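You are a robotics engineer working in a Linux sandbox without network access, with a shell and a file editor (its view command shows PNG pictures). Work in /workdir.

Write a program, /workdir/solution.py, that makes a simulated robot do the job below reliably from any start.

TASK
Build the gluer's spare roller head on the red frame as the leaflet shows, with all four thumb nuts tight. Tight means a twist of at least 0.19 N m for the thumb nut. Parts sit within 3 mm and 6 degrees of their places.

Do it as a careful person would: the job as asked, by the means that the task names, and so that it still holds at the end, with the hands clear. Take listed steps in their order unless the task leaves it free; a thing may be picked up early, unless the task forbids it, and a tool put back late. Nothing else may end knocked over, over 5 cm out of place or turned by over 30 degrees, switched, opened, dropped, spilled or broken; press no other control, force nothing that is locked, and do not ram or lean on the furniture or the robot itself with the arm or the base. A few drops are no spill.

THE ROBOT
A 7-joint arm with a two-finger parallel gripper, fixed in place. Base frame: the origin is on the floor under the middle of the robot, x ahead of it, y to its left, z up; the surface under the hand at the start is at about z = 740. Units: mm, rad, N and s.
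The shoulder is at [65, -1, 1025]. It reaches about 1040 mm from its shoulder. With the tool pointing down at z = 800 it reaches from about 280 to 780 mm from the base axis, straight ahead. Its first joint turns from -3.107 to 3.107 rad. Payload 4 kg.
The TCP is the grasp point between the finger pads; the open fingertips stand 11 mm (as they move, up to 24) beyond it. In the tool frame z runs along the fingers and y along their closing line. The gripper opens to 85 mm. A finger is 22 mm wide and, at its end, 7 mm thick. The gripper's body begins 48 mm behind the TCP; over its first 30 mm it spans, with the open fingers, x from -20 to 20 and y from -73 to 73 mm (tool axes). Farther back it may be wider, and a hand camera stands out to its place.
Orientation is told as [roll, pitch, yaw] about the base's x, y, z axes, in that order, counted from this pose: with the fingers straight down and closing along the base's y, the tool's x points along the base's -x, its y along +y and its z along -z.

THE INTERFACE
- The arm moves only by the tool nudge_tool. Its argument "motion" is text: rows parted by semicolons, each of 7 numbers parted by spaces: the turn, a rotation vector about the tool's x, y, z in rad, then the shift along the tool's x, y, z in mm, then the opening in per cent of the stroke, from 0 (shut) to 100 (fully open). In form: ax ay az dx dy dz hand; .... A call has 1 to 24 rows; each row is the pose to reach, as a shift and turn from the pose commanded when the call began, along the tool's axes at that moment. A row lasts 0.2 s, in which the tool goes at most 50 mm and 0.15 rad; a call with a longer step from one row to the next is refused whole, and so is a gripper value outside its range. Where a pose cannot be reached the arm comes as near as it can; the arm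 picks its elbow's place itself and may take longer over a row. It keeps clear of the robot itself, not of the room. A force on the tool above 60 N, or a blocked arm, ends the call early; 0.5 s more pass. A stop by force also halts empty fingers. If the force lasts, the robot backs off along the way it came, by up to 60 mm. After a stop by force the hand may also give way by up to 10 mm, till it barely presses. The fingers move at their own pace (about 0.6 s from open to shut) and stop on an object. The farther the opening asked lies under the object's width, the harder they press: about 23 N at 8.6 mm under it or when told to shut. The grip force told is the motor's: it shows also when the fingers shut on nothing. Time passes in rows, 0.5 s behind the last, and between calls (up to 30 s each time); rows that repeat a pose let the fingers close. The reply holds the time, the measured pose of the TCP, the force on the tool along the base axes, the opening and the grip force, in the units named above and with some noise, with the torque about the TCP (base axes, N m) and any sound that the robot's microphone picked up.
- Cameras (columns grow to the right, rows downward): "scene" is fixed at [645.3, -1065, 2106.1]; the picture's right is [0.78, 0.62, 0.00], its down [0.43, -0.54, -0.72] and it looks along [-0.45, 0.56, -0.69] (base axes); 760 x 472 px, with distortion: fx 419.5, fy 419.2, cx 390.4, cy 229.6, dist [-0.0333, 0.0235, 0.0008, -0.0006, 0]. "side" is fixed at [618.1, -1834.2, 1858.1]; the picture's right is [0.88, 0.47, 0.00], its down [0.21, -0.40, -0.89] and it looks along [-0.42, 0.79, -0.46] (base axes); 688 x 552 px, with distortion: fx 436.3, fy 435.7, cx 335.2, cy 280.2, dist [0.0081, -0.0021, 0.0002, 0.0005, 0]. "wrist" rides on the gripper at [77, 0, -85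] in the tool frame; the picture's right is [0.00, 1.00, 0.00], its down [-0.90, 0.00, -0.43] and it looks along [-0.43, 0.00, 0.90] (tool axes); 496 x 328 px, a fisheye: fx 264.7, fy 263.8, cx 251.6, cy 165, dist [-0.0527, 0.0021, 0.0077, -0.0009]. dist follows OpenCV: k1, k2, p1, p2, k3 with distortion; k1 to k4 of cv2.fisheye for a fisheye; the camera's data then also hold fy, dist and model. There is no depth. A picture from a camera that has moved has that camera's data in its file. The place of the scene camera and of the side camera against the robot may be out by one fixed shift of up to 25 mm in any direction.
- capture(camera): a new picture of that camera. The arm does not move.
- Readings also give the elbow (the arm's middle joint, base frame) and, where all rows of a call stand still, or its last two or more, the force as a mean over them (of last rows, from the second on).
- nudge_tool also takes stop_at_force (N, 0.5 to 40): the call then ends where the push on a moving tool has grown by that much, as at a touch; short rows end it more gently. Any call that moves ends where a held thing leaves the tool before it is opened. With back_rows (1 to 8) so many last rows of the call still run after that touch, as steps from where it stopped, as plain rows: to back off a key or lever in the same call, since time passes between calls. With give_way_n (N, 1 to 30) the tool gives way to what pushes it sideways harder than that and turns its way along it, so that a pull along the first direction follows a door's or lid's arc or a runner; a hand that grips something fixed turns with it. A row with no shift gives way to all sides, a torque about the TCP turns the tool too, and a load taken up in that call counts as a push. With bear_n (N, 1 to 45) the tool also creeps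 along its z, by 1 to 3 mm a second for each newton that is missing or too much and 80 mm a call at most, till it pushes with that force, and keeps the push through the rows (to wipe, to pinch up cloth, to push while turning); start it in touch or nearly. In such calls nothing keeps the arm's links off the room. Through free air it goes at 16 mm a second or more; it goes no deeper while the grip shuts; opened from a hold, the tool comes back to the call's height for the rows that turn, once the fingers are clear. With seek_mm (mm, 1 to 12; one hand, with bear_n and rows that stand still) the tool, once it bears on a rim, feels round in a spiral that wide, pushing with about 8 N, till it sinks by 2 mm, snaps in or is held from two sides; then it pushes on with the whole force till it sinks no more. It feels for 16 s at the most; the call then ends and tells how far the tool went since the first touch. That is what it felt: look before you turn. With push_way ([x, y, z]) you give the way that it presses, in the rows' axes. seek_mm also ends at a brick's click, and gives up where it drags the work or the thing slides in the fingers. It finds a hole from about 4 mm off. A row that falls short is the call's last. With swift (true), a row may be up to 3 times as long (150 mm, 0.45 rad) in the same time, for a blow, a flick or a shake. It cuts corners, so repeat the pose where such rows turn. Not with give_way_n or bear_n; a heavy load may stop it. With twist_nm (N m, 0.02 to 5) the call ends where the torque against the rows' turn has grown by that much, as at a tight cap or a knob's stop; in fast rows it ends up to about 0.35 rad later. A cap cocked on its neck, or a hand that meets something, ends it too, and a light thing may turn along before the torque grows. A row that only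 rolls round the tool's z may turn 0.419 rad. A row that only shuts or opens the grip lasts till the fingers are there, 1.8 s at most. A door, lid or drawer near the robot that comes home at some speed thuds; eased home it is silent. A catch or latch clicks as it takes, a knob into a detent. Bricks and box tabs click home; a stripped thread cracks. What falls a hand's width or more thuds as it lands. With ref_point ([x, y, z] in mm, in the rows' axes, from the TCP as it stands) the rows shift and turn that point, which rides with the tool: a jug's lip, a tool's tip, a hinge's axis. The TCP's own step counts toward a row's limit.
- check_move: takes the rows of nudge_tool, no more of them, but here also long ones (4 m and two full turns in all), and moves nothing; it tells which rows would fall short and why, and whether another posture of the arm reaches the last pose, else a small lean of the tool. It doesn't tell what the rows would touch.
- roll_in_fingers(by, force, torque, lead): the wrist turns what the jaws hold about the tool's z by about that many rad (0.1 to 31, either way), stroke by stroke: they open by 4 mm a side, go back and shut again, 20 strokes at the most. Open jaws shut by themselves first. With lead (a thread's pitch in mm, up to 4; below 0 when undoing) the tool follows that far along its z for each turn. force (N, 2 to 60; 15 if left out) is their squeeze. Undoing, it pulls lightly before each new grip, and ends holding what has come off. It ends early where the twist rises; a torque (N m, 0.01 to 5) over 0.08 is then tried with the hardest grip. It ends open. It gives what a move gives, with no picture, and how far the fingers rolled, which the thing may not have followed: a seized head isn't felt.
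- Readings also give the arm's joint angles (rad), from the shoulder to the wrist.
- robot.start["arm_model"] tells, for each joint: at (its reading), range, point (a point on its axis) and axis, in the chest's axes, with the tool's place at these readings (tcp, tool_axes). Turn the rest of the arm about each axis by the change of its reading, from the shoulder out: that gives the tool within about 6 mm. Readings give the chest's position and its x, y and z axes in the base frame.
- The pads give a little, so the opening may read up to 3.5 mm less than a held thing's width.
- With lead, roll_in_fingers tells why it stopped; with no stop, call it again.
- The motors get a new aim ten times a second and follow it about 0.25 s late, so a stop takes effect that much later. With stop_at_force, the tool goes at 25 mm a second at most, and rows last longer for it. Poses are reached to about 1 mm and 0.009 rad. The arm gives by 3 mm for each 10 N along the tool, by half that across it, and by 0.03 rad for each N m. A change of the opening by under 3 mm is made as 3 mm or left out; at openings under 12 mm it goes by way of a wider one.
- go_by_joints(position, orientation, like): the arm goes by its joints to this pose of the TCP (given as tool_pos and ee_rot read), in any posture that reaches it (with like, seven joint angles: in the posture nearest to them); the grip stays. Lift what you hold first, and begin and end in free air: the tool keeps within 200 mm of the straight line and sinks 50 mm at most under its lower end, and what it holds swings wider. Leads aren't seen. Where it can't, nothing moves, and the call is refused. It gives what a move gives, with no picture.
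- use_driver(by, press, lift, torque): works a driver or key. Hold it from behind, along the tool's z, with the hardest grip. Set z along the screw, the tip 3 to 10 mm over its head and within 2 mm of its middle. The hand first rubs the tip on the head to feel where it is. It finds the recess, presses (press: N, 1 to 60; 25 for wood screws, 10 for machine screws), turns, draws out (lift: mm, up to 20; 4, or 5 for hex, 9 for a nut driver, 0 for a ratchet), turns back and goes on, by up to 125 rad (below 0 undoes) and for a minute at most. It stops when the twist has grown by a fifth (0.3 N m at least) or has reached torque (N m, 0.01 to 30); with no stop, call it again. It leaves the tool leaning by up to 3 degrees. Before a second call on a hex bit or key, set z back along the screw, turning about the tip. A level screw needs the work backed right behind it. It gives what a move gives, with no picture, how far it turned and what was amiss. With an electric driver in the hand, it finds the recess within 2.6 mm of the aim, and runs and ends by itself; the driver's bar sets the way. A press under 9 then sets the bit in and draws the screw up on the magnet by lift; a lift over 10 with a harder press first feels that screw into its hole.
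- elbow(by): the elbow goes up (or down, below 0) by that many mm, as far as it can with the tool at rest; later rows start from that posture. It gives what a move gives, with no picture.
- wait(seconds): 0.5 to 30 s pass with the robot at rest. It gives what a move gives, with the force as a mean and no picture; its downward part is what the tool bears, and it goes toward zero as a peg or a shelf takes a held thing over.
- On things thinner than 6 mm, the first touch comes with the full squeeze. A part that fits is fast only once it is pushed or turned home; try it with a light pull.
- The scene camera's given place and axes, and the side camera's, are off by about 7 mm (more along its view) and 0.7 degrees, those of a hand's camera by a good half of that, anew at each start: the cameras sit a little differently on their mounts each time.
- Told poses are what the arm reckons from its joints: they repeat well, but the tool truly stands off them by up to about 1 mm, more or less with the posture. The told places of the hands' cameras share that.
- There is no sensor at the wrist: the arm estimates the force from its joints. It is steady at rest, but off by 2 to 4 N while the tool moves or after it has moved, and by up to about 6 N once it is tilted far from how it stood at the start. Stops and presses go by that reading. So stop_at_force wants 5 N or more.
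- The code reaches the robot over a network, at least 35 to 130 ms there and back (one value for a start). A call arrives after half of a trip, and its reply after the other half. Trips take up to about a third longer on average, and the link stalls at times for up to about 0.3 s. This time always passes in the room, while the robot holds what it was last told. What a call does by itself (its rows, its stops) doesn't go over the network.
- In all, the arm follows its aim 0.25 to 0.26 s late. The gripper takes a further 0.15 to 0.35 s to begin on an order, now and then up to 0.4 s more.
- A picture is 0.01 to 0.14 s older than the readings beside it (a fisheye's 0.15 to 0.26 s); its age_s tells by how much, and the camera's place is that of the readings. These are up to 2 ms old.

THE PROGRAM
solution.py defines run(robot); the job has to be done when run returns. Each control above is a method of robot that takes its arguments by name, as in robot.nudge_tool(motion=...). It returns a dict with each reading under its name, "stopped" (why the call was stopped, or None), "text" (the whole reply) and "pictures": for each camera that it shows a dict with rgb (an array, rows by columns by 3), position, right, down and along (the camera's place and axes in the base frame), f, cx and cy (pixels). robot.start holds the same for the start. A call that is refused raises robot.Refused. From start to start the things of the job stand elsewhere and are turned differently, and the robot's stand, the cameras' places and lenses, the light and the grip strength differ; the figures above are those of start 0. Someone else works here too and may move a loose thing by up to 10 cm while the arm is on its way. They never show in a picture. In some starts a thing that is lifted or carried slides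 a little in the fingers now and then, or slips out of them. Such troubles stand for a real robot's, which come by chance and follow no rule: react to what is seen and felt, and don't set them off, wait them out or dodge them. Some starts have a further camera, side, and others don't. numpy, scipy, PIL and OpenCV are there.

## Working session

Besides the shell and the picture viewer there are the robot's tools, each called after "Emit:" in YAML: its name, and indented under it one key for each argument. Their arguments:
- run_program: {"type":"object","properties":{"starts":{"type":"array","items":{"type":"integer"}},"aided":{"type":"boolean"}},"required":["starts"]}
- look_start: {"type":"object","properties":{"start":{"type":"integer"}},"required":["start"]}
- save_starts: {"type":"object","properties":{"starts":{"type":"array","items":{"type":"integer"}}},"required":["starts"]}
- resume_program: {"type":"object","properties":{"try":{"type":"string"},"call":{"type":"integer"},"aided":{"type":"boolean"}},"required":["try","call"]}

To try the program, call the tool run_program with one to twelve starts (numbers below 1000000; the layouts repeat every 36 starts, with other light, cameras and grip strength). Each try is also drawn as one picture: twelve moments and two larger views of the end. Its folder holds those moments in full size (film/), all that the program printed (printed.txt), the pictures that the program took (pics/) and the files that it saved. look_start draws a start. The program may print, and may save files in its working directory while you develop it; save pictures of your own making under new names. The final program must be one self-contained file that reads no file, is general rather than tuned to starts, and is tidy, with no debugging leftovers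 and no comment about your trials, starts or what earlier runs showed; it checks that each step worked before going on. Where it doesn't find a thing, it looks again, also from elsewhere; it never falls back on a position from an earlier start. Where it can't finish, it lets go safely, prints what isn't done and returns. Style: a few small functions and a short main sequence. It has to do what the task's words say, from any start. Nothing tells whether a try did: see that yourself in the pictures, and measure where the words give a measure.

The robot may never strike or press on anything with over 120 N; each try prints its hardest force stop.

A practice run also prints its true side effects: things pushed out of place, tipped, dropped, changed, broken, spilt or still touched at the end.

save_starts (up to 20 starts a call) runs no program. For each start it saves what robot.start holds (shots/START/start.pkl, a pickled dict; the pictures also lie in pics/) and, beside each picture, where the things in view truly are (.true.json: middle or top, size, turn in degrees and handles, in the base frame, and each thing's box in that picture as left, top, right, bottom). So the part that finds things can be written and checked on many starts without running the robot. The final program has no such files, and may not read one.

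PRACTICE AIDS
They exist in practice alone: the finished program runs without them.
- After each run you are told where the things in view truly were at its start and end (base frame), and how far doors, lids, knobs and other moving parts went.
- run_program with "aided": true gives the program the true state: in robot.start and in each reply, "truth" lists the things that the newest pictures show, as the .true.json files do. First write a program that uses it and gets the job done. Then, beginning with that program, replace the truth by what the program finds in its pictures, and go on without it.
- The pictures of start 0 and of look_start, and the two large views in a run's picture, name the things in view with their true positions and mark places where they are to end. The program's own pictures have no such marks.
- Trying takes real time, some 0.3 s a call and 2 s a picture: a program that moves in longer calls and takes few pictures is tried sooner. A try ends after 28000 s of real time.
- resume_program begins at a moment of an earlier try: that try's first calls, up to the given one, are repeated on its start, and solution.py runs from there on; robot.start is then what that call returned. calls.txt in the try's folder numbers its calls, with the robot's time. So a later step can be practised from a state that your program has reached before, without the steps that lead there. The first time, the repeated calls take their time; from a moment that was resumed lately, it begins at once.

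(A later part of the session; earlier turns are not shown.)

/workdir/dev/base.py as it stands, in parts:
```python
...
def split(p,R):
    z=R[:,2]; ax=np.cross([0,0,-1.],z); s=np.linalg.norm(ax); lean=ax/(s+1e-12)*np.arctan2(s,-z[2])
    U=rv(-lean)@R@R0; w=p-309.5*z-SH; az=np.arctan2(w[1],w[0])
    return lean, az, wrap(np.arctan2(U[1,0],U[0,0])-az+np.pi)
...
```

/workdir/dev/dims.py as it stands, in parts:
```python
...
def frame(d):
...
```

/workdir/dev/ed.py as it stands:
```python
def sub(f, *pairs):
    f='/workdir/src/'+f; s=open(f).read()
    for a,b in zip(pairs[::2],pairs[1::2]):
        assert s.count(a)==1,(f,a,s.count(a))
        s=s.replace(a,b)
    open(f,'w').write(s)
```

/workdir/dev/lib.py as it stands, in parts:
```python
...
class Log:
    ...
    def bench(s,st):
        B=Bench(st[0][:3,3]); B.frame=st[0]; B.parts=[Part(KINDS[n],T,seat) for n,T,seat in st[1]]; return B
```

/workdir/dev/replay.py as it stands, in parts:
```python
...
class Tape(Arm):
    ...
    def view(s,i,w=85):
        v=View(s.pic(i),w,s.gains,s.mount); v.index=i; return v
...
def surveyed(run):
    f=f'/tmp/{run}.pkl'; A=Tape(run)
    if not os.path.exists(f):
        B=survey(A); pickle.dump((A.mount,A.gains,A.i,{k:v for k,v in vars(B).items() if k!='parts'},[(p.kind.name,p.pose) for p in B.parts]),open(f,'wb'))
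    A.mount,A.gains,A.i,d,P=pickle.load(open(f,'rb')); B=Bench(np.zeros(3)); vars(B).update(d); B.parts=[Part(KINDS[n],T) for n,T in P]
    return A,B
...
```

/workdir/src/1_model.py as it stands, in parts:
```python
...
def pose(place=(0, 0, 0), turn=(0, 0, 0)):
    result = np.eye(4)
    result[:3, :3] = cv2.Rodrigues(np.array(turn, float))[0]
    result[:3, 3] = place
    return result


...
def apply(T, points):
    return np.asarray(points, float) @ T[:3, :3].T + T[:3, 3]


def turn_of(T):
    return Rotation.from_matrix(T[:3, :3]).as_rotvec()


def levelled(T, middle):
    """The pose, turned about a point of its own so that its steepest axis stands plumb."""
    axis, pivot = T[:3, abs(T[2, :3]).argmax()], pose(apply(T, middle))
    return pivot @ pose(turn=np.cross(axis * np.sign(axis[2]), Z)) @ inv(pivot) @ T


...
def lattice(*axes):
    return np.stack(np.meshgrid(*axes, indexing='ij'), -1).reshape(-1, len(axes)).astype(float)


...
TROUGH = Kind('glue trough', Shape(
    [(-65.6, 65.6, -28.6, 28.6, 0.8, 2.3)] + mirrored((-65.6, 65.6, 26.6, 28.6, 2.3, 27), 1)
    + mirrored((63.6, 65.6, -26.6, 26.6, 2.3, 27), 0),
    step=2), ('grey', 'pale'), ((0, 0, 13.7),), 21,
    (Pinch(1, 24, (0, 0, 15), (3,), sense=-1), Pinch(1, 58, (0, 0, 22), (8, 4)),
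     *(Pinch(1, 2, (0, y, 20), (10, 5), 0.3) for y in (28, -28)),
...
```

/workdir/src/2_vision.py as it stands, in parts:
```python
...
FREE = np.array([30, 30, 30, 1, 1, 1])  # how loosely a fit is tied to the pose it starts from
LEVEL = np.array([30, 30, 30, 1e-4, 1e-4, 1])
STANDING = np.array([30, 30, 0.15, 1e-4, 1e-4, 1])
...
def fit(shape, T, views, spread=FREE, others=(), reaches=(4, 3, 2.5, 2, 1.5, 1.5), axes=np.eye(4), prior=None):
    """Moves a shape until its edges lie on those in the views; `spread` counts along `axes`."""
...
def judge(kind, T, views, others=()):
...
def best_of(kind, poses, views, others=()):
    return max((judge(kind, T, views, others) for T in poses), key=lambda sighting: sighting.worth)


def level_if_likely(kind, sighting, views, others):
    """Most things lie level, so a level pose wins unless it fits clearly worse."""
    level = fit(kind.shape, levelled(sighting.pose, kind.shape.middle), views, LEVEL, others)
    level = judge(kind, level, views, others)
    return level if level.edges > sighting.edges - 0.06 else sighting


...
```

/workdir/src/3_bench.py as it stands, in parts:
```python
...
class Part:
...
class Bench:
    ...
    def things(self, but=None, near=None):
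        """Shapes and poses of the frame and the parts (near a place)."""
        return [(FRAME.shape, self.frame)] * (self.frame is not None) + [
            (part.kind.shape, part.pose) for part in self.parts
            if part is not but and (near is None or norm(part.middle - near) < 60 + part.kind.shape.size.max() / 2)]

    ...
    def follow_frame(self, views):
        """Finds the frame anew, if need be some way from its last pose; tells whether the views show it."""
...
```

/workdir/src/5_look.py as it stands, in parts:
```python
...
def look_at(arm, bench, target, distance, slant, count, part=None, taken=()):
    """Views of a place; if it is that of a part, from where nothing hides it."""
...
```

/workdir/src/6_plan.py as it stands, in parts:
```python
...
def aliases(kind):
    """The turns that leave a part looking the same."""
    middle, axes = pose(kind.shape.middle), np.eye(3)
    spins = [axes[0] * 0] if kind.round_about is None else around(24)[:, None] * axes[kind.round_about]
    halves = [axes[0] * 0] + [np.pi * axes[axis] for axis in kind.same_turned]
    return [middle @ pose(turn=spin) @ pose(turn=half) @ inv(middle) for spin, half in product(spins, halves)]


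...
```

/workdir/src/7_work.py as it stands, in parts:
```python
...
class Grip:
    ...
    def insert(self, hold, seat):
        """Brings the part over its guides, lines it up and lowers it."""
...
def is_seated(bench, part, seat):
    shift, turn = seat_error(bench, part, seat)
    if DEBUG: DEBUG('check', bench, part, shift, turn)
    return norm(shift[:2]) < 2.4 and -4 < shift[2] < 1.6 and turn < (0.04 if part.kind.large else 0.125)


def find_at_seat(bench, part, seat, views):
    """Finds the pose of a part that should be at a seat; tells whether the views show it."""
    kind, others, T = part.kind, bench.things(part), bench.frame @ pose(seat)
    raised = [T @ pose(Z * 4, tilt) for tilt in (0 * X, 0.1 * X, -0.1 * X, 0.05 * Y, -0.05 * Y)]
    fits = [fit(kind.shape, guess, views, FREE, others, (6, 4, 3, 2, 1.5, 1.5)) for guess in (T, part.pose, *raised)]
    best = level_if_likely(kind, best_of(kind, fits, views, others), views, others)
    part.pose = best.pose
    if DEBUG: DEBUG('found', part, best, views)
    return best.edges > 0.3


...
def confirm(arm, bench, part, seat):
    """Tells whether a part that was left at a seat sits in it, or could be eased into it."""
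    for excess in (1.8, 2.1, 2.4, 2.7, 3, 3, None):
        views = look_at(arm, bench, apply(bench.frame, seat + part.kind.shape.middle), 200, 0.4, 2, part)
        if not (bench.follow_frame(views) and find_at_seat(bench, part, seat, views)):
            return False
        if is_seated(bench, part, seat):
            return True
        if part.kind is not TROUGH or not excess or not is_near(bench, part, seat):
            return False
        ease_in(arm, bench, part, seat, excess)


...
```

View /workdir/pics/a.png

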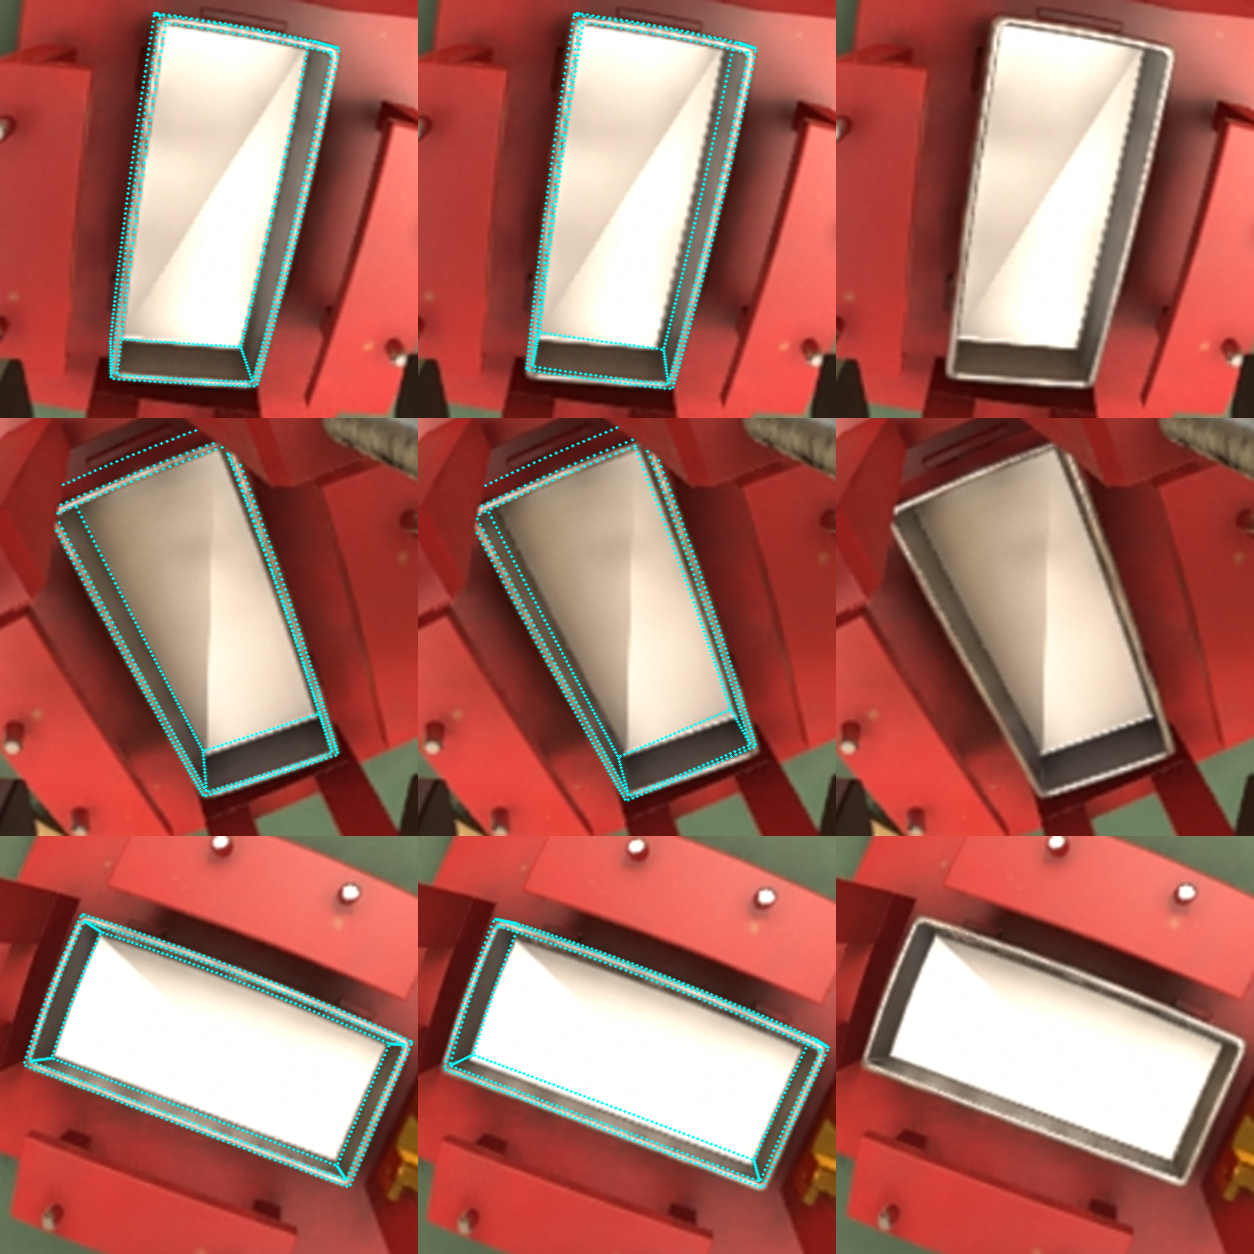

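```bash
cd /workdir/dev && cat > t60.py <<'E'
from replay import *
def wider(B,p,seat,V):
    kind, others, T = p.kind, B.things(p), B.frame @ pose(seat)
    raised = [T @ pose(Z * 4, tilt) for tilt in (0 * X, 0.1 * X, -0.1 * X, 0.05 * Y, -0.05 * Y)]
    fits = [fit(kind.shape, guess, V, FREE, others, (6, 4, 3, 2, 1.5, 1.5)) for guess in (T, p.pose, *raised)]
    first=best_of(kind, fits, V, others)
    old=level_if_likely(kind, first, V, others)
    rim=first.pose@pose(Z*27)
    fits+=[fit(kind.shape, rim @ pose(turn=tip) @ pose(-Z * 27), V, FREE, others, (3, 2, 1.5, 1.5)) for tip in lattice((-0.13, -0.07, 0, 0.07, 0.13), (-0.05, 0, 0.05), (0,))]
    free=best_of(kind, fits, V, others)
    level=judge(kind,fit(kind.shape, levelled(free.pose, kind.shape.middle), V, LEVEL, others),V,others)
    home=judge(kind,fit(kind.shape, T, V, STANDING, others),V,others)
    def d(s):
        D=min((inv(T)@s.pose@a for a in aliases(kind)),key=lambda D:norm(turn_of(D)))
        m=apply(D,kind.shape.middle)-kind.shape.middle; t=turn_of(D)*100
        return '[%4.1f %4.1f %4.1f | %5.1f %4.1f] %.2f'%(*m,*t[:2],s.edges)
    return 'old '+d(old)+'  free '+d(free)+'  level z%.1f %.2f'%((level.pose-T)[2,3],level.edges)+'  home %.2f'%home.edges
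if __name__=='__main__':
  for run in sys.argv[1:]:
    L=Log(run); seat=TROUGH.seats[0]; frame=None; rows=[]
    B=L.bench([n for n in L.notes if n[1]=='state'][0][2]); B.parts=[]
    for n in L.notes:
        if n[1]=='frame': frame=n[3]
        if n[1]=='check' and n[2]=='glue trough':
            V=[L.view(i) for i in n[4]]; B.frame=frame; p=Part(TROUGH,B.frame@pose(seat)); B.parts=[p]
            print(run[:3],run[9:].ljust(3),n[4][0],wider(B,p,seat,V),flush=True)
E
R=$(cd ../runs; for r in 038_* 042_*; do [ -f $r/log.pkl ] && echo $r; done); time (echo $R | xargs -n6 -P2 timeout 500 python t60.py | sort -s -k1,2)
```

```text
038 41  25 old [-0.0  0.1  0.2 |   0.0  0.0] 0.70  free [-0.1  0.5  0.7 |   4.1  0.3] 0.74  level z0.2 0.70  home 0.70
038 42  25 old [ 1.1 -0.9  4.7 |   4.6 -2.8] 0.70  free [ 1.1 -0.9  4.7 |   4.6 -2.7] 0.70  level z4.7 0.55  home 0.49
038 42  27 old [-0.7  0.1  2.6 |   4.9  1.2] 0.70  free [-0.8  0.1  2.5 |   4.8  0.8] 0.70  level z2.6 0.58  home 0.46
038 42  29 old [ 0.2  0.4  2.5 |   5.3  1.1] 0.72  free [ 0.2  0.4  2.5 |   5.3  1.1] 0.72  level z2.7 0.59  home 0.46
038 42  31 old [ 0.0  0.4  3.1 |  12.6  0.4] 0.75  free [ 0.0  0.4  3.1 |  12.6  0.5] 0.75  level z2.8 0.44  home 0.43
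038 42  33 old [ 0.3 -0.6  0.0 |  -0.0 -0.0] 0.74  free [ 0.4 -0.7  0.1 |  -1.3  0.4] 0.76  level z-0.0 0.74  home 0.74
038 51  25 old [-0.5 -0.1 -0.1 |   0.0 -0.0] 0.67  free [-0.5 -0.4  0.0 |  -3.2 -0.1] 0.72  level z-0.1 0.67  home 0.68
038 72  25 old [ 0.9  0.2  3.4 |   1.2 -4.7] 0.77  free [ 0.9  0.2  3.4 |   1.2 -4.7] 0.77  level z1.6 0.62  home 0.53
038 72  27 old [-0.4 -0.3  0.2 |   0.0 -0.0] 0.69  free [-0.4 -0.3  0.1 |   1.0  0.0] 0.71  level z0.2 0.69  home 0.69
038 74  29 old [-0.8  0.2  3.0 |  -0.9  4.7] 0.75  free [-0.7  0.2  3.1 |  -0.5  4.5] 0.75  level z2.8 0.56  home 0.49
038 74  31 old [ 0.3  0.4  0.5 |  -0.0 -0.0] 0.74  free [ 0.3  0.4  0.5 |  -1.4 -0.1] 0.76  level z0.5 0.74  home 0.73
038 75  25 old [-0.5  0.6 -0.2 |  -0.0 -0.0] 0.71  free [-0.4  0.1 -0.2 |  -4.6  0.8] 0.76  level z-0.2 0.71  home 0.71
038 82  25 old [ 0.8 -0.3  3.3 |  -1.8 -3.9] 0.71  free [ 0.8 -0.3  3.3 |  -1.8 -3.9] 0.71  level z3.1 0.59  home 0.55
038 82  27 old [-0.1 -0.0  0.6 |  -0.0  0.0] 0.61  free [-0.0 -0.3  1.2 |  -4.9 -0.8] 0.66  level z0.6 0.61  home 0.61
038 83  25 old [ 0.6  2.5  3.6 |  10.1  0.6] 0.62  free [ 0.7  2.8  2.8 |  11.9 -0.4] 0.70  level z3.8 0.52  home 0.32
038 83  27 old [ 0.4 -0.5  0.3 |   0.0  0.0] 0.70  free [ 0.4 -0.5  0.3 |   0.9  0.2] 0.71  level z0.3 0.70  home 0.69
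038 85  25 old [ 0.3  0.3  2.5 |  -6.2  0.3] 0.71  free [ 0.2 -0.3  3.0 | -13.3  0.3] 0.71  level z5.7 0.45  home 0.49
038 85  27 old [ 0.6  0.1  3.0 | -10.8  0.1] 0.77  free [ 0.6  0.1  3.0 | -10.8  0.2] 0.77  level z4.2 0.51  home 0.54
038 85  29 old [-0.2  0.3 -0.2 |   0.0  0.0] 0.68  free [-0.1  0.5 -0.1 |   2.5  0.4] 0.73  level z-0.2 0.68  home 0.68
038 86  25 old [-0.1  0.6  0.1 |  -0.0 -0.0] 0.76  free [-0.1  0.4  0.0 |  -2.1  0.1] 0.78  level z0.1 0.77  home 0.77
038 87  25 old [-0.3  0.5  0.3 |   0.0 -0.0] 0.68  free [-0.2  0.8  0.2 |   3.7  0.4] 0.74  level z0.3 0.68  home 0.68
038 90  25 old [ 0.2 -0.9  3.1 | -10.6 -0.1] 0.73  free [ 0.2 -0.9  3.0 | -11.5 -0.4] 0.74  level z1.9 0.51  home 0.48
038 90  27 old [-0.1  0.4  0.3 |   0.0 -0.0] 0.69  free [-0.1  0.4  0.3 |   0.4  0.1] 0.70  level z0.3 0.69  home 0.69
042 20  32 old [-0.1 -0.7  4.3 |  -2.6  4.3] 0.69  free [-0.1 -0.7  4.3 |  -2.8  4.4] 0.70  level z4.0 0.53  home 0.47
042 20  34 old [-0.0  0.1 -0.3 |   0.0  0.0] 0.73  free [-0.2  0.1 -0.3 |  -0.3  1.0] 0.74  level z-0.3 0.73  home 0.73
042 24  31 old [-0.7  1.2  4.9 |   9.0  3.1] 0.70  free [-0.8  1.2  4.9 |   8.6  3.2] 0.70  level z4.4 0.50  home 0.51
042 24  33 old [ 0.6 -0.2  3.0 |  11.5 -0.5] 0.65  free [ 0.6 -0.2  3.0 |  11.5 -0.5] 0.65  level z2.4 0.55  home 0.41
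042 24  35 old [-1.3 -0.4  0.3 |   0.0 -0.0] 0.62  free [-1.2 -0.1  0.7 |   4.0 -0.4] 0.67  level z0.3 0.62  home 0.61
042 33  25 old [ 0.1 -0.2  5.2 | -11.0 -3.0] 0.71  free [ 0.3 -0.2  5.9 | -11.3 -3.9] 0.70  level z6.8 0.46  home 0.44
042 33  27 old [-0.5  0.5 -0.6 |  -0.0 -0.0] 0.60  free [-0.7  0.1  0.1 |  -3.6  1.2] 0.65  level z-0.6 0.60  home 0.59
042 34  25 old [-0.3  2.0  3.2 |  11.7 -0.6] 0.71  free [-0.2  2.0  3.2 |  11.9 -0.6] 0.71  level z1.7 0.59  home 0.54
042 34  27 old [-0.1 -0.3 -0.2 |   0.0 -0.0] 0.66  free [-0.2 -0.3 -0.0 |  -0.1  0.4] 0.67  level z-0.2 0.66  home 0.67
042 35  25 old [ 1.7  0.4  3.1 |   1.1 -4.7] 0.71  free [ 1.6  0.2  3.2 |  -0.6 -4.6] 0.71  level z3.2 0.58  home 0.55
042 35  27 old [-0.4 -0.3  0.1 |  -0.0  0.0] 0.70  free [-0.4 -0.3  0.1 |   1.2  0.3] 0.73  level z0.1 0.70  home 0.70
042 361 38 old [-0.2 -0.3  0.1 |   0.0 -0.0] 0.74  free [-0.2 -0.2  0.3 |   1.3  0.2] 0.75  level z0.1 0.74  home 0.74
042 364 25 old [-1.6  0.2  2.6 |   1.9  3.3] 0.68  free [-1.8 -0.5  2.9 |  -6.3  3.9] 0.69  level z1.4 0.58  home 0.56
042 364 27 old [ 0.4 -0.1 -0.5 |   0.0 -0.0] 0.66  free [ 0.5  0.4 -0.1 |   3.8 -0.7] 0.69  level z-0.5 0.66  home 0.65
042 367 25 old [-0.1 -0.4 -0.2 |   0.0 -0.0] 0.69  free [-0.1 -0.2  0.1 |   2.2 -0.9] 0.73  level z-0.2 0.69  home 0.69Traceback (most recent call last):
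  File "/workdir/dev/t60.py", line 20, in <module>
    L=Log(run); seat=TROUGH.seats[0]; frame=None; rows=[]
  File "/workdir/dev/lib.py", line 23, in __init__
    s.d=pickle.load(open(glob.glob(f'/workdir/runs/{run}/log.pkl')[0],'rb')); s.notes=s.d['notes']; s.c={}
        ~~~~~~~~~~~^^^^^^^^^^^^^^^^^^^^^^^^^^^^^^^^^^^^^^^^^^^^^^^^^^^^^^^^^
EOFError: Ran out of input

real	0m31.160s
user	0m53.961s
sys	0m0.394s
```

```bash
cd /workdir/dev && cat > /tmp/e1.py <<'E'
import sys; sys.path.insert(0,'/workdir/dev')
from ed import sub
sub('7_work.py',
'''    return norm(shift[:2]) < 2.4 and -4 < shift[2] < 1.6 and turn < (0.04 if part.kind.large else 0.125)
''','''    limit = 0.08 if part.kind is TROUGH else 0.04 if part.kind.large else 0.125
    return norm(shift[:2]) < 2.4 and -4 < shift[2] < 1.6 and turn < limit
''',
'''    best = level_if_likely(kind, best_of(kind, fits, views, others), views, others)
    part.pose = best.pose
''','''    best = best_of(kind, fits, views, others)
    if kind is TROUGH:  # its bright rim alone holds a fit, however the rest is tipped about the rim
        tips = lattice((-0.13, -0.07, 0, 0.07, 0.13), (-0.05, 0, 0.05), (0,))
        fits += [fit(kind.shape, best.pose @ pose(Z * 27, tip) @ pose(-Z * 27), views, FREE, others, (3, 2, 1.5, 1.5))
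                 for tip in tips]
        best = best_of(kind, fits, views, others)
    else:
        best = level_if_likely(kind, best, views, others)
    part.pose = best.pose
''',
'''    for excess in (1.8, 2.1, 2.4, 2.7, 3, 3, None):
        views = look_at(arm, bench, apply(bench.frame, seat + part.kind.shape.middle), 200, 0.4, 2, part)
''','''    count = 4 if part.kind is TROUGH else 2
    for excess in (1.8, 2.1, 2.4, 2.7, 3, 3, None):
        views = look_at(arm, bench, apply(bench.frame, seat + part.kind.shape.middle), 200, 0.4, count, part)
''')
E
python /tmp/e1.py; diff -r ../src ../good/src_044
cat > t61.py <<'E'
from replay import *
def d(B,p,seat):
    T=B.frame@pose(seat); kind=p.kind
    D=min((inv(T)@p.pose@a for a in aliases(kind)),key=lambda D:norm(turn_of(D)))
    m=apply(D,kind.shape.middle)-kind.shape.middle; t=turn_of(D)*100
    return '[%4.1f %4.1f %4.1f | %5.1f %4.1f %4.1f] %s'%(*m,*t,'SEATED' if is_seated(B,p,seat) else 'caught')
seat=TROUGH.seats[0]
for run in sys.argv[1:]:
    if run=='044_start368':
        A,B=surveyed(run); p=[p for p in B.parts if p.kind is TROUGH][0]
        for idx in [(25,26),(32,33),(39,40),(25,26,32,33),(25,26,39,40),(25,33),(26,39)]:
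            V=[A.view(i) for i in idx]; p.pose=B.frame@pose(seat); B.follow_frame(V); find_at_seat(B,p,seat,V); print('044 368',idx,d(B,p,seat))
        continue
    try: L=Log(run)
    except EOFError: continue
    S=[n for n in L.notes if n[1]=='state']
    if not S: continue
    B=L.bench(S[0][2]); B.parts=[]; last=None
    for n in L.notes:
        if n[1]=='frame': frame=n[3]
        if n[1]=='check' and n[2]=='glue trough':
            V=[L.view(i) for i in n[4]]; B.frame=frame; p=Part(TROUGH,B.frame@pose(seat)); B.parts=[p]; last=V,frame
            p.pose=n[3]; live=d(B,p,seat); p.pose=B.frame@pose(seat)
            find_at_seat(B,p,seat,V); print(run[:3],run[9:].ljust(3),n[4][0],'live',live,'  new',d(B,p,seat),flush=True)
        if n[1]=='check' and n[2]=='short bearing block' and last:
            if norm((frame-last[1])[:3,3])<3:
                V=last[0]+[L.view(i) for i in n[4]]; B.follow_frame(V); p.pose=B.frame@pose(seat)
                find_at_seat(B,p,seat,V); print(run[:3],run[9:].ljust(3),' '*52,'four',d(B,p,seat),flush=True)
            break
E
R=$(cd ../runs; for r in 030_* 038_* 042_*; do [ -f $r/log.pkl ] && echo $r; done); time (echo 044_start368 $R | xargs -n4 -P2 timeout 500 python t61.py | sort -s -k1,2)
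```

```text
diff -r ../src/7_work.py ../good/src_044/7_work.py
225,226c225
<     limit = 0.08 if part.kind is TROUGH else 0.04 if part.kind.large else 0.125
<     return norm(shift[:2]) < 2.4 and -4 < shift[2] < 1.6 and turn < limit
---
>     return norm(shift[:2]) < 2.4 and -4 < shift[2] < 1.6 and turn < (0.04 if part.kind.large else 0.125)
234,241c233
<     best = best_of(kind, fits, views, others)
<     if kind is TROUGH:  # its bright rim alone holds a fit, however the rest is tipped about the rim
<         tips = lattice((-0.13, -0.07, 0, 0.07, 0.13), (-0.05, 0, 0.05), (0,))
<         fits += [fit(kind.shape, best.pose @ pose(Z * 27, tip) @ pose(-Z * 27), views, FREE, others, (3, 2, 1.5, 1.5))
<                  for tip in tips]
<         best = best_of(kind, fits, views, others)
<     else:
<         best = level_if_likely(kind, best, views, others)
---
>     best = level_if_likely(kind, best_of(kind, fits, views, others), views, others)
272d263
<     count = 4 if part.kind is TROUGH else 2
274c265
<         views = look_at(arm, bench, apply(bench.frame, seat + part.kind.shape.middle), 200, 0.4, count, part)
---
>         views = look_at(arm, bench, apply(bench.frame, seat + part.kind.shape.middle), 200, 0.4, 2, part)
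030 37  25 live [-1.7 -0.0  3.9 |   5.5  1.0 -0.3] caught   new [-1.7 -0.0  4.0 |   5.4  1.1 -0.3] caught
030 37  27 live [ 0.3 -0.6  1.8 |   9.1 -2.6  0.7] caught   new [ 0.3 -0.6  1.8 |   9.1 -2.6  0.7] caught
030 37  29 live [-0.3 -0.0  0.4 |   3.5 -0.2 -0.3] SEATED   new [-0.3 -0.1  0.4 |   3.5 -0.2 -0.3] SEATED
030 37                                                       four [-0.4 -0.0  0.6 |   3.4 -0.1 -0.1] SEATED
030 40  25 live [-0.2  0.1 -0.0 |   0.0  0.0  0.6] SEATED   new [-0.2  0.2 -0.2 |   1.8 -0.4  0.6] SEATED
030 42  25 live [-0.4  0.2  3.1 |  -1.4  5.2 -0.4] caught   new [-0.4  0.2  3.1 |  -1.4  5.2 -0.4] caught
030 42  27 live [-0.1  0.4  0.1 |  -0.0 -0.0 -0.2] SEATED   new [-0.1  0.2  0.0 |  -2.5  0.9 -0.4] SEATED
030 42                                                       four [ 0.2  0.6  0.1 |   1.2  1.0 -0.0] SEATED
030 43  25 live [-0.9  0.5  3.3 |   2.0  3.2 -0.5] caught   new [-1.4  0.7  4.7 |   4.1  5.8 -0.5] caught
030 43  27 live [ 0.1  0.3 -0.7 |  -0.0 -0.0 -0.1] SEATED   new [-0.1  0.3 -0.9 |   1.7  1.5 -0.3] SEATED
030 43                                                       four [-0.1  0.4 -0.6 |   1.2  1.4 -0.4] SEATED
030 44  25 live [-0.2  0.7  4.2 |   5.1  4.1 -1.0] caught   new [-0.2  0.7  4.2 |   5.1  4.1 -1.0] caught
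030 44  27 live [-1.3  0.2  0.8 |   5.3 -1.2 -0.3] SEATED   new [-1.3  0.3  0.7 |   5.2 -1.4 -0.3] SEATED
030 44  29 live [ 0.3  0.0  0.1 |   4.3 -0.6  0.2] SEATED   new [ 0.3  0.0  0.1 |   4.3 -0.6  0.2] SEATED
030 44  31 live [ 0.0  0.0  1.3 |   5.5  0.8 -0.4] SEATED   new [-0.0  0.0  1.2 |   5.5  0.9 -0.4] SEATED
030 44  33 live [ 0.9  0.0 -0.4 |   4.2 -1.1  0.0] SEATED   new [ 1.0  0.0 -0.5 |   4.2 -1.3  0.0] SEATED
030 44  35 live [ 0.3  0.1  1.1 |   5.4  0.5 -0.0] SEATED   new [ 0.3  0.1  1.1 |   5.4  0.6 -0.0] SEATED
030 44  37 live [ 0.6 -0.5  0.2 |   0.0 -0.0 -0.2] SEATED   new [ 0.5 -0.5  0.3 |  -0.5  0.7 -0.1] SEATED
030 44                                                       four [ 0.5 -0.5 -0.0 |  -0.4 -0.2 -0.4] SEATED
030 45  26 live [-0.3  0.1  3.0 |   2.5  4.3 -0.5] caught   new [-0.3  0.1  3.0 |   2.5  4.3 -0.5] caught
030 45  28 live [ 0.2 -0.2 -0.6 |   0.0 -0.0 -0.4] SEATED   new [ 0.2  0.0  0.1 |   3.2  0.3 -0.5] SEATED
030 45                                                       four [ 0.4 -0.1 -0.4 |   1.7 -0.3 -0.6] SEATED
030 48  25 live [-0.5 -0.7  3.1 |  -2.8  4.4 -0.2] caught   new [-0.5 -0.0  3.2 |   3.3  4.4 -0.3] caught
030 48  27 live [ 0.0  0.3 -0.1 |  -0.0 -0.0 -0.3] SEATED   new [ 0.3  0.0  0.1 |  -2.6  0.4 -0.3] SEATED
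030 51  25 live [-0.8  0.4  4.1 |   6.5  3.9 -0.8] caught   new [-1.0  0.4  4.4 |   6.9  4.7 -0.9] caught
030 51  27 live [ 1.3  0.3  2.1 |  -8.5  0.9  1.7] caught   new [ 1.3  0.3  2.1 |  -8.5  0.9  1.7] caught
030 51  29 live [-0.2  0.2 -0.2 |   0.0 -0.0  0.7] SEATED   new [-0.4  0.6  0.1 |   4.2 -0.5  0.8] SEATED
030 51                                                       four [-0.4  0.3  0.0 |  -1.6 -0.3  0.0] SEATED
030 52  25 live [ 0.1 -0.8  3.1 |  -8.7  0.7  0.3] caught   new [ 0.1 -1.2  3.2 | -13.5  0.9  0.1] caught
030 52  27 live [ 0.1  0.3 -0.3 |   0.0 -0.0 -0.3] SEATED   new [ 0.2  0.3 -0.4 |  -1.5  0.1 -0.3] SEATED
030 52                                                       four [ 0.2  0.5 -0.1 |   2.1  0.2 -0.1] SEATED
030 53  25 live [-1.2  0.3  4.0 |   4.3  4.2 -1.0] caught   new [-1.2  0.4  4.0 |   4.4  4.2 -1.0] caught
030 53  27 live [ 0.1 -0.0  3.8 | -13.7  0.6  1.6] caught   new [ 0.1 -0.0  3.8 | -13.7  0.6  1.6] caught
030 53  29 live [ 0.7 -0.1  0.5 |  -5.3  0.4 -0.1] SEATED   new [ 0.7 -0.1  0.5 |  -5.4  0.4 -0.0] SEATED
030 53  31 live [ 0.5  1.0  0.6 |   4.2  0.1 -0.1] SEATED   new [ 0.5  1.0  0.4 |   4.0 -0.4 -0.1] SEATED
030 53  33 live [ 0.5 -0.0  0.3 |   3.5 -0.6  0.0] SEATED   new [ 0.3 -0.7  0.3 |  -4.0  0.5 -0.1] SEATED
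030 53                                                       four [ 0.5 -0.7  0.0 |  -4.0 -0.8 -0.2] SEATED
030 55  25 live [ 0.0 -0.7  3.0 |  11.3 -0.4 -0.9] caught   new [-0.0 -0.7  3.0 |  11.5 -0.1 -0.8] caught
030 55  27 live [-0.5 -0.4  0.2 |   0.0  0.0 -0.0] SEATED   new [-0.5 -0.4  0.1 |   1.0 -0.0 -0.0] SEATED
030 55                                                       four [-0.5 -0.3  0.0 |   1.0 -0.2  0.1] SEATED
038 41  25 live [-0.0  0.1  0.2 |   0.0  0.0  0.3] SEATED   new [-0.1  0.5  0.7 |   4.1  0.3  0.2] SEATED
038 41                                                       four [-0.2  0.1 -0.2 |   0.8  0.9  0.2] SEATED
038 42  25 live [ 1.1 -0.9  4.7 |   4.6 -2.8 -0.1] caught   new [ 1.1 -0.9  4.7 |   4.6 -2.7 -0.1] caught
038 42  27 live [-0.7  0.1  2.6 |   4.9  1.2  0.9] caught   new [-0.8  0.1  2.5 |   4.8  0.8  0.8] caught
038 42  29 live [ 0.2  0.4  2.5 |   5.3  1.1 -0.1] caught   new [ 0.2  0.4  2.5 |   5.3  1.1 -0.1] caught
038 42  31 live [ 0.0  0.4  3.1 |  12.6  0.4  0.1] caught   new [ 0.0  0.4  3.1 |  12.6  0.5  0.1] caught
038 42  33 live [ 0.3 -0.6  0.0 |  -0.0 -0.0 -0.1] SEATED   new [ 0.4 -0.7  0.1 |  -1.3  0.4 -0.1] SEATED
038 42                                                       four [ 0.4 -0.5  0.1 |  -0.5  0.7  0.0] SEATED
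038 51  25 live [-0.5 -0.1 -0.1 |   0.0 -0.0  0.1] SEATED   new [-0.5 -0.4  0.0 |  -3.2 -0.1  0.0] SEATED
038 51                                                       four [-0.4 -0.2  0.2 |  -2.9 -0.1 -0.1] SEATED
038 72  25 live [ 0.9  0.2  3.4 |   1.2 -4.7  0.0] caught   new [ 0.9  0.2  3.4 |   1.2 -4.7  0.0] caught
038 72  27 live [-0.4 -0.3  0.2 |   0.0 -0.0  0.3] SEATED   new [-0.4 -0.3  0.1 |   1.0  0.0  0.2] SEATED
038 72                                                       four [-0.5 -0.3 -0.0 |   0.9 -0.1  0.3] SEATED
038 74  29 live [-0.8  0.2  3.0 |  -0.9  4.7  0.2] caught   new [-0.7  0.2  3.1 |  -0.5  4.5  0.2] caught
038 74  31 live [ 0.3  0.4  0.5 |  -0.0 -0.0 -0.6] SEATED   new [ 0.3  0.4  0.5 |  -1.4 -0.1 -0.6] SEATED
038 74                                                       four [ 0.2  0.4  0.4 |  -1.3 -0.0 -0.5] SEATED
038 75  25 live [-0.5  0.6 -0.2 |  -0.0 -0.0 -0.0] SEATED   new [-0.4  0.1 -0.2 |  -4.6  0.8 -0.1] SEATED
038 75                                                       four [-0.5 -0.1  0.1 |   2.2 -0.4 -1.3] SEATED
038 82  25 live [ 0.8 -0.3  3.3 |  -1.8 -3.9  0.3] caught   new [ 0.8 -0.3  3.3 |  -1.8 -3.9  0.3] caught
038 82  27 live [-0.1 -0.0  0.6 |  -0.0  0.0 -0.1] SEATED   new [-0.0 -0.3  1.2 |  -4.9 -0.8 -0.4] SEATED
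038 82                                                       four [-0.4 -0.0  0.2 |  -1.3  0.5 -0.1] SEATED
038 83  25 live [ 0.6  2.9  2.8 |  13.0  0.8 -0.0] caught   new [ 0.7  2.8  2.8 |  11.9 -0.4 -0.1] caught
038 83  27 live [ 0.4 -0.5  0.3 |   0.0  0.0 -0.1] SEATED   new [ 0.4 -0.5  0.3 |   0.9  0.2 -0.1] SEATED
038 83                                                       four [ 0.4 -0.6  0.2 |  -0.9  0.8  0.0] SEATED
038 85  25 live [ 0.3  0.3  2.5 |  -6.2  0.3 -0.4] caught   new [ 0.2 -0.3  3.0 | -13.3  0.3 -0.5] caught
038 85  27 live [ 0.6  0.1  3.0 | -10.8  0.1 -0.4] caught   new [ 0.6  0.1  3.0 | -10.8  0.2 -0.4] caught
038 85  29 live [-0.2  0.3 -0.2 |   0.0  0.0 -0.5] SEATED   new [-0.1  0.5 -0.1 |   2.5  0.4 -0.5] SEATED
038 85                                                       four [-0.2  0.8  0.1 |   1.3 -0.0 -0.2] SEATED
038 86  25 live [-0.1  0.6  0.1 |  -0.0 -0.0  0.1] SEATED   new [-0.1  0.4  0.0 |  -2.1  0.1  0.1] SEATED
038 86                                                       four [ 0.3  0.6 -0.0 |   0.2  0.1  0.0] SEATED
038 87  25 live [-0.3  0.5  0.3 |   0.0 -0.0 -0.0] SEATED   new [-0.2  0.8  0.2 |   3.7  0.4 -0.1] SEATED
038 87                                                       four [-0.1  0.2  0.2 |  -3.4 -0.2  0.0] SEATED
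038 90  25 live [ 0.2 -0.9  3.1 | -10.6 -0.1 -0.0] caught   new [ 0.2 -0.9  3.0 | -11.5 -0.4  0.0] caught
038 90  27 live [-0.1  0.4  0.3 |   0.0 -0.0  0.3] SEATED   new [-0.1  0.4  0.3 |   0.4  0.1  0.3] SEATED
038 90                                                       four [-0.0  0.3  0.3 |  -0.6 -0.0  0.0] SEATED
042 20  32 live [-0.1 -0.7  4.3 |  -2.6  4.3  1.3] caught   new [-0.1 -0.7  4.3 |  -2.8  4.4  1.3] caught
042 20  34 live [-0.0  0.1 -0.3 |   0.0  0.0  0.2] SEATED   new [-0.2  0.1 -0.3 |  -0.3  1.0  0.3] SEATED
042 24  31 live [-0.7  1.2  4.9 |   9.0  3.1 -0.3] caught   new [-0.8  1.2  4.9 |   8.6  3.2 -0.3] caught
042 24  33 live [ 0.6 -0.2  3.0 |  11.5 -0.5  0.4] caught   new [ 0.6 -0.2  3.0 |  11.5 -0.5  0.4] caught
042 24  35 live [-1.3 -0.4  0.3 |   0.0 -0.0 -0.6] SEATED   new [-1.2 -0.1  0.7 |   4.0 -0.4 -0.5] SEATED
042 24                                                       four [-1.0  0.0  0.4 |   3.4 -0.3 -0.6] SEATED
042 30  25 live [-1.0 -0.0  3.3 |  -1.9  4.6  0.5] caught   new [-1.1  0.6  2.9 |   3.4  5.6  0.4] caught
042 30  27 live [ 0.3  0.3  0.1 |   0.0 -0.0  0.2] SEATED   new [ 0.3  0.2  0.1 |  -1.2  0.3  0.2] SEATED
042 30                                                       four [ 0.3  0.2  0.0 |  -1.1  0.3  0.1] SEATED
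042 31  25 live [-0.7 -0.5  0.7 |   0.0 -0.0 -0.3] SEATED   new [-0.7 -0.3  0.5 |   1.4  0.1 -0.2] SEATED
042 31                                                       four [-0.7 -0.5  0.4 |   1.2  0.0 -0.2] SEATED
042 32  25 live [ 0.3  0.5  3.3 |  11.3  0.1 -0.6] caught   new [ 0.3  0.5  3.3 |  11.4  0.1 -0.6] caught
042 32  27 live [-0.0 -0.2  0.4 |  -0.0  0.0 -0.2] SEATED   new [-0.0 -0.2  0.3 |   1.3 -0.2 -0.2] SEATED
042 32                                                       four [-0.0 -0.3  0.1 |   1.0 -0.3 -0.1] SEATED
042 33  25 live [ 0.1 -0.2  5.2 | -11.0 -3.0 -0.3] caught   new [ 0.3 -0.2  5.9 | -11.3 -3.9 -0.3] caught
042 33  27 live [-0.5  0.5 -0.6 |  -0.0 -0.0 -0.2] SEATED   new [-0.7  0.1  0.1 |  -3.6  1.2 -0.1] SEATED
042 34  25 live [-0.3  2.0  3.2 |  11.7 -0.6  0.1] caught   new [-0.2  2.0  3.2 |  11.9 -0.6  0.1] caught
042 34  27 live [-0.1 -0.3 -0.2 |   0.0 -0.0 -0.7] SEATED   new [-0.2 -0.3 -0.0 |  -0.1  0.4 -0.5] SEATED
042 34                                                       four [-0.0 -0.4 -0.1 |  -0.6 -0.1 -0.4] SEATED
042 35  25 live [ 1.7  0.4  3.1 |   1.1 -4.7  0.2] caught   new [ 1.6  0.2  3.2 |  -0.6 -4.6  0.3] caught
042 35  27 live [-0.4 -0.3  0.1 |  -0.0  0.0 -0.2] SEATED   new [-0.4 -0.3  0.1 |   1.2  0.3 -0.2] SEATED
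042 35                                                       four [-0.4 -0.3  0.2 |   1.2  0.2 -0.2] SEATED
042 361 38 live [-0.2 -0.3  0.1 |   0.0 -0.0 -0.2] SEATED   new [-0.2 -0.2  0.3 |   1.3  0.2 -0.2] SEATED
042 361                                                      four [-0.3  0.2  0.4 |   1.2  0.0  0.6] SEATED
042 364 25 live [-1.6  0.3  2.8 |   2.5  3.5 -0.4] caught   new [-1.8 -0.5  2.9 |  -6.3  3.9 -0.5] caught
042 364 27 live [ 0.4 -0.1 -0.5 |   0.0 -0.0 -0.9] SEATED   new [ 0.5  0.4 -0.1 |   3.8 -0.7 -0.8] SEATED
042 367 25 live [-0.1 -0.4 -0.2 |   0.0 -0.0 -0.3] SEATED   new [-0.1 -0.2  0.1 |   2.2 -0.9 -0.3] SEATED
042 367                                                      four [-0.0 -0.6  0.0 |  -3.0 -0.5 -0.4] SEATED
044 368 (25, 26) [-0.4 -0.4  3.9 | -14.5  0.5 -0.0] caught
044 368 (32, 33) [-0.2  0.3  2.6 |  -8.7 -0.7 -0.2] caught
044 368 (39, 40) [-0.6 -0.2  2.6 | -12.1 -0.4 -0.4] caught
044 368 (25, 26, 32, 33) [-0.2 -0.3  3.1 | -13.9 -0.5 -0.3] caught
044 368 (25, 26, 39, 40) [-0.4 -0.4  3.3 | -13.6 -0.2 -0.2] caught
044 368 (25, 33) [-0.5  0.5  3.0 |  -5.7 -1.1 -0.1] caught
044 368 (26, 39) [-0.3 -0.3  3.6 | -13.2  0.7  0.1] caught
real	1m36.068s
user	3m0.313s
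sys	0m1.221s
```

```bash
cd /workdir/dev && sed -i 's/limit = 0.08 if part.kind is TROUGH/limit = 0.065 if part.kind is TROUGH/' ../src/7_work.py && cat > t62.py <<'E'
import sys,glob,cv2,numpy as np
rows=[]
for run in sys.argv[1:]:
    F=sorted(glob.glob(f'/workdir/runs/{run}/pics/*_wrist.png'),key=lambda f:int(f.split('/')[-1].split('_')[0]))[-4:]
    S=[cv2.resize(cv2.imread(f),None,fx=.64,fy=.64,interpolation=cv2.INTER_AREA) for f in F]
    cv2.putText(S[0],run[9:],(4,16),0,.6,(255,255,255),2); rows.append(np.hstack(S))
cv2.imwrite('/workdir/pics/a.png',np.vstack(rows[:6]))
if rows[6:]: cv2.imwrite('/workdir/pics/b.png',np.vstack(rows[6:]))
E
python t62.py $(cd ../runs; ls -d 044_*); cat t56.py
```

```text
# smoke test of one whole move with a robot that simply does as told and shows recorded pictures
from replay import *
L=Log('042_start32'); N=[n for n in L.notes if n[1]=='state']; m=[n for n in L.notes if n[1]=='maps'][0]
class Robot:
    Refused=KeyError
    def __init__(s,T): s.T=T; s.w=85; s.start=s.reply(); s.n=0
    def reply(s): return dict(tool_pos=s.T[:3,3],ee_rot=Rotation.from_matrix((s.T@inv(DOWN))[:3,:3]).as_euler('xyz'),gripper_width=s.w,stopped=None,text='',elbow=SHOULDER+Z*400)
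    def nudge_tool(s,motion,**k):
        r=np.array(motion.split(';')[-1].split(),float); s.T=s.T@pose(r[3:6],r[:3]); s.w=max(r[6]*.85,W); s.n+=1; return s.reply()
    def go_by_joints(s,position,orientation,like): s.T=pose(position,Rotation.from_euler('xyz',orientation).as_rotvec())@DOWN; return s.reply()
for k,W in ((BAR,18),(BUFFER,20),(CHROME,36)):
    st=[n for n in N if not any(x[0]==k.name and x[2] for x in n[2][1])][-1]
    B=Bench(m[2]+EXTENT//2); B.frame=st[2][0]; B.parts=[Part(KINDS[n],T,s) for n,T,s in st[2][1]]; B.ground,B.bare,B.area,B.boards=m[3]+740.,m[4],m[5],m[6]
    R=Robot(L.d['pics'][st[0]-1]['tool']); A=Arm(R); A.unwind(); idx=iter(range(st[0],999)); A.photograph=lambda: L.view(next(idx))
    seat=k.seats[0]; p=min((q for q in B.parts if q.kind is k),key=lambda q:norm(q.middle-apply(B.frame,seat)))
    print(k.name,move(A,B,p,seat),p.seat,R.n)
```

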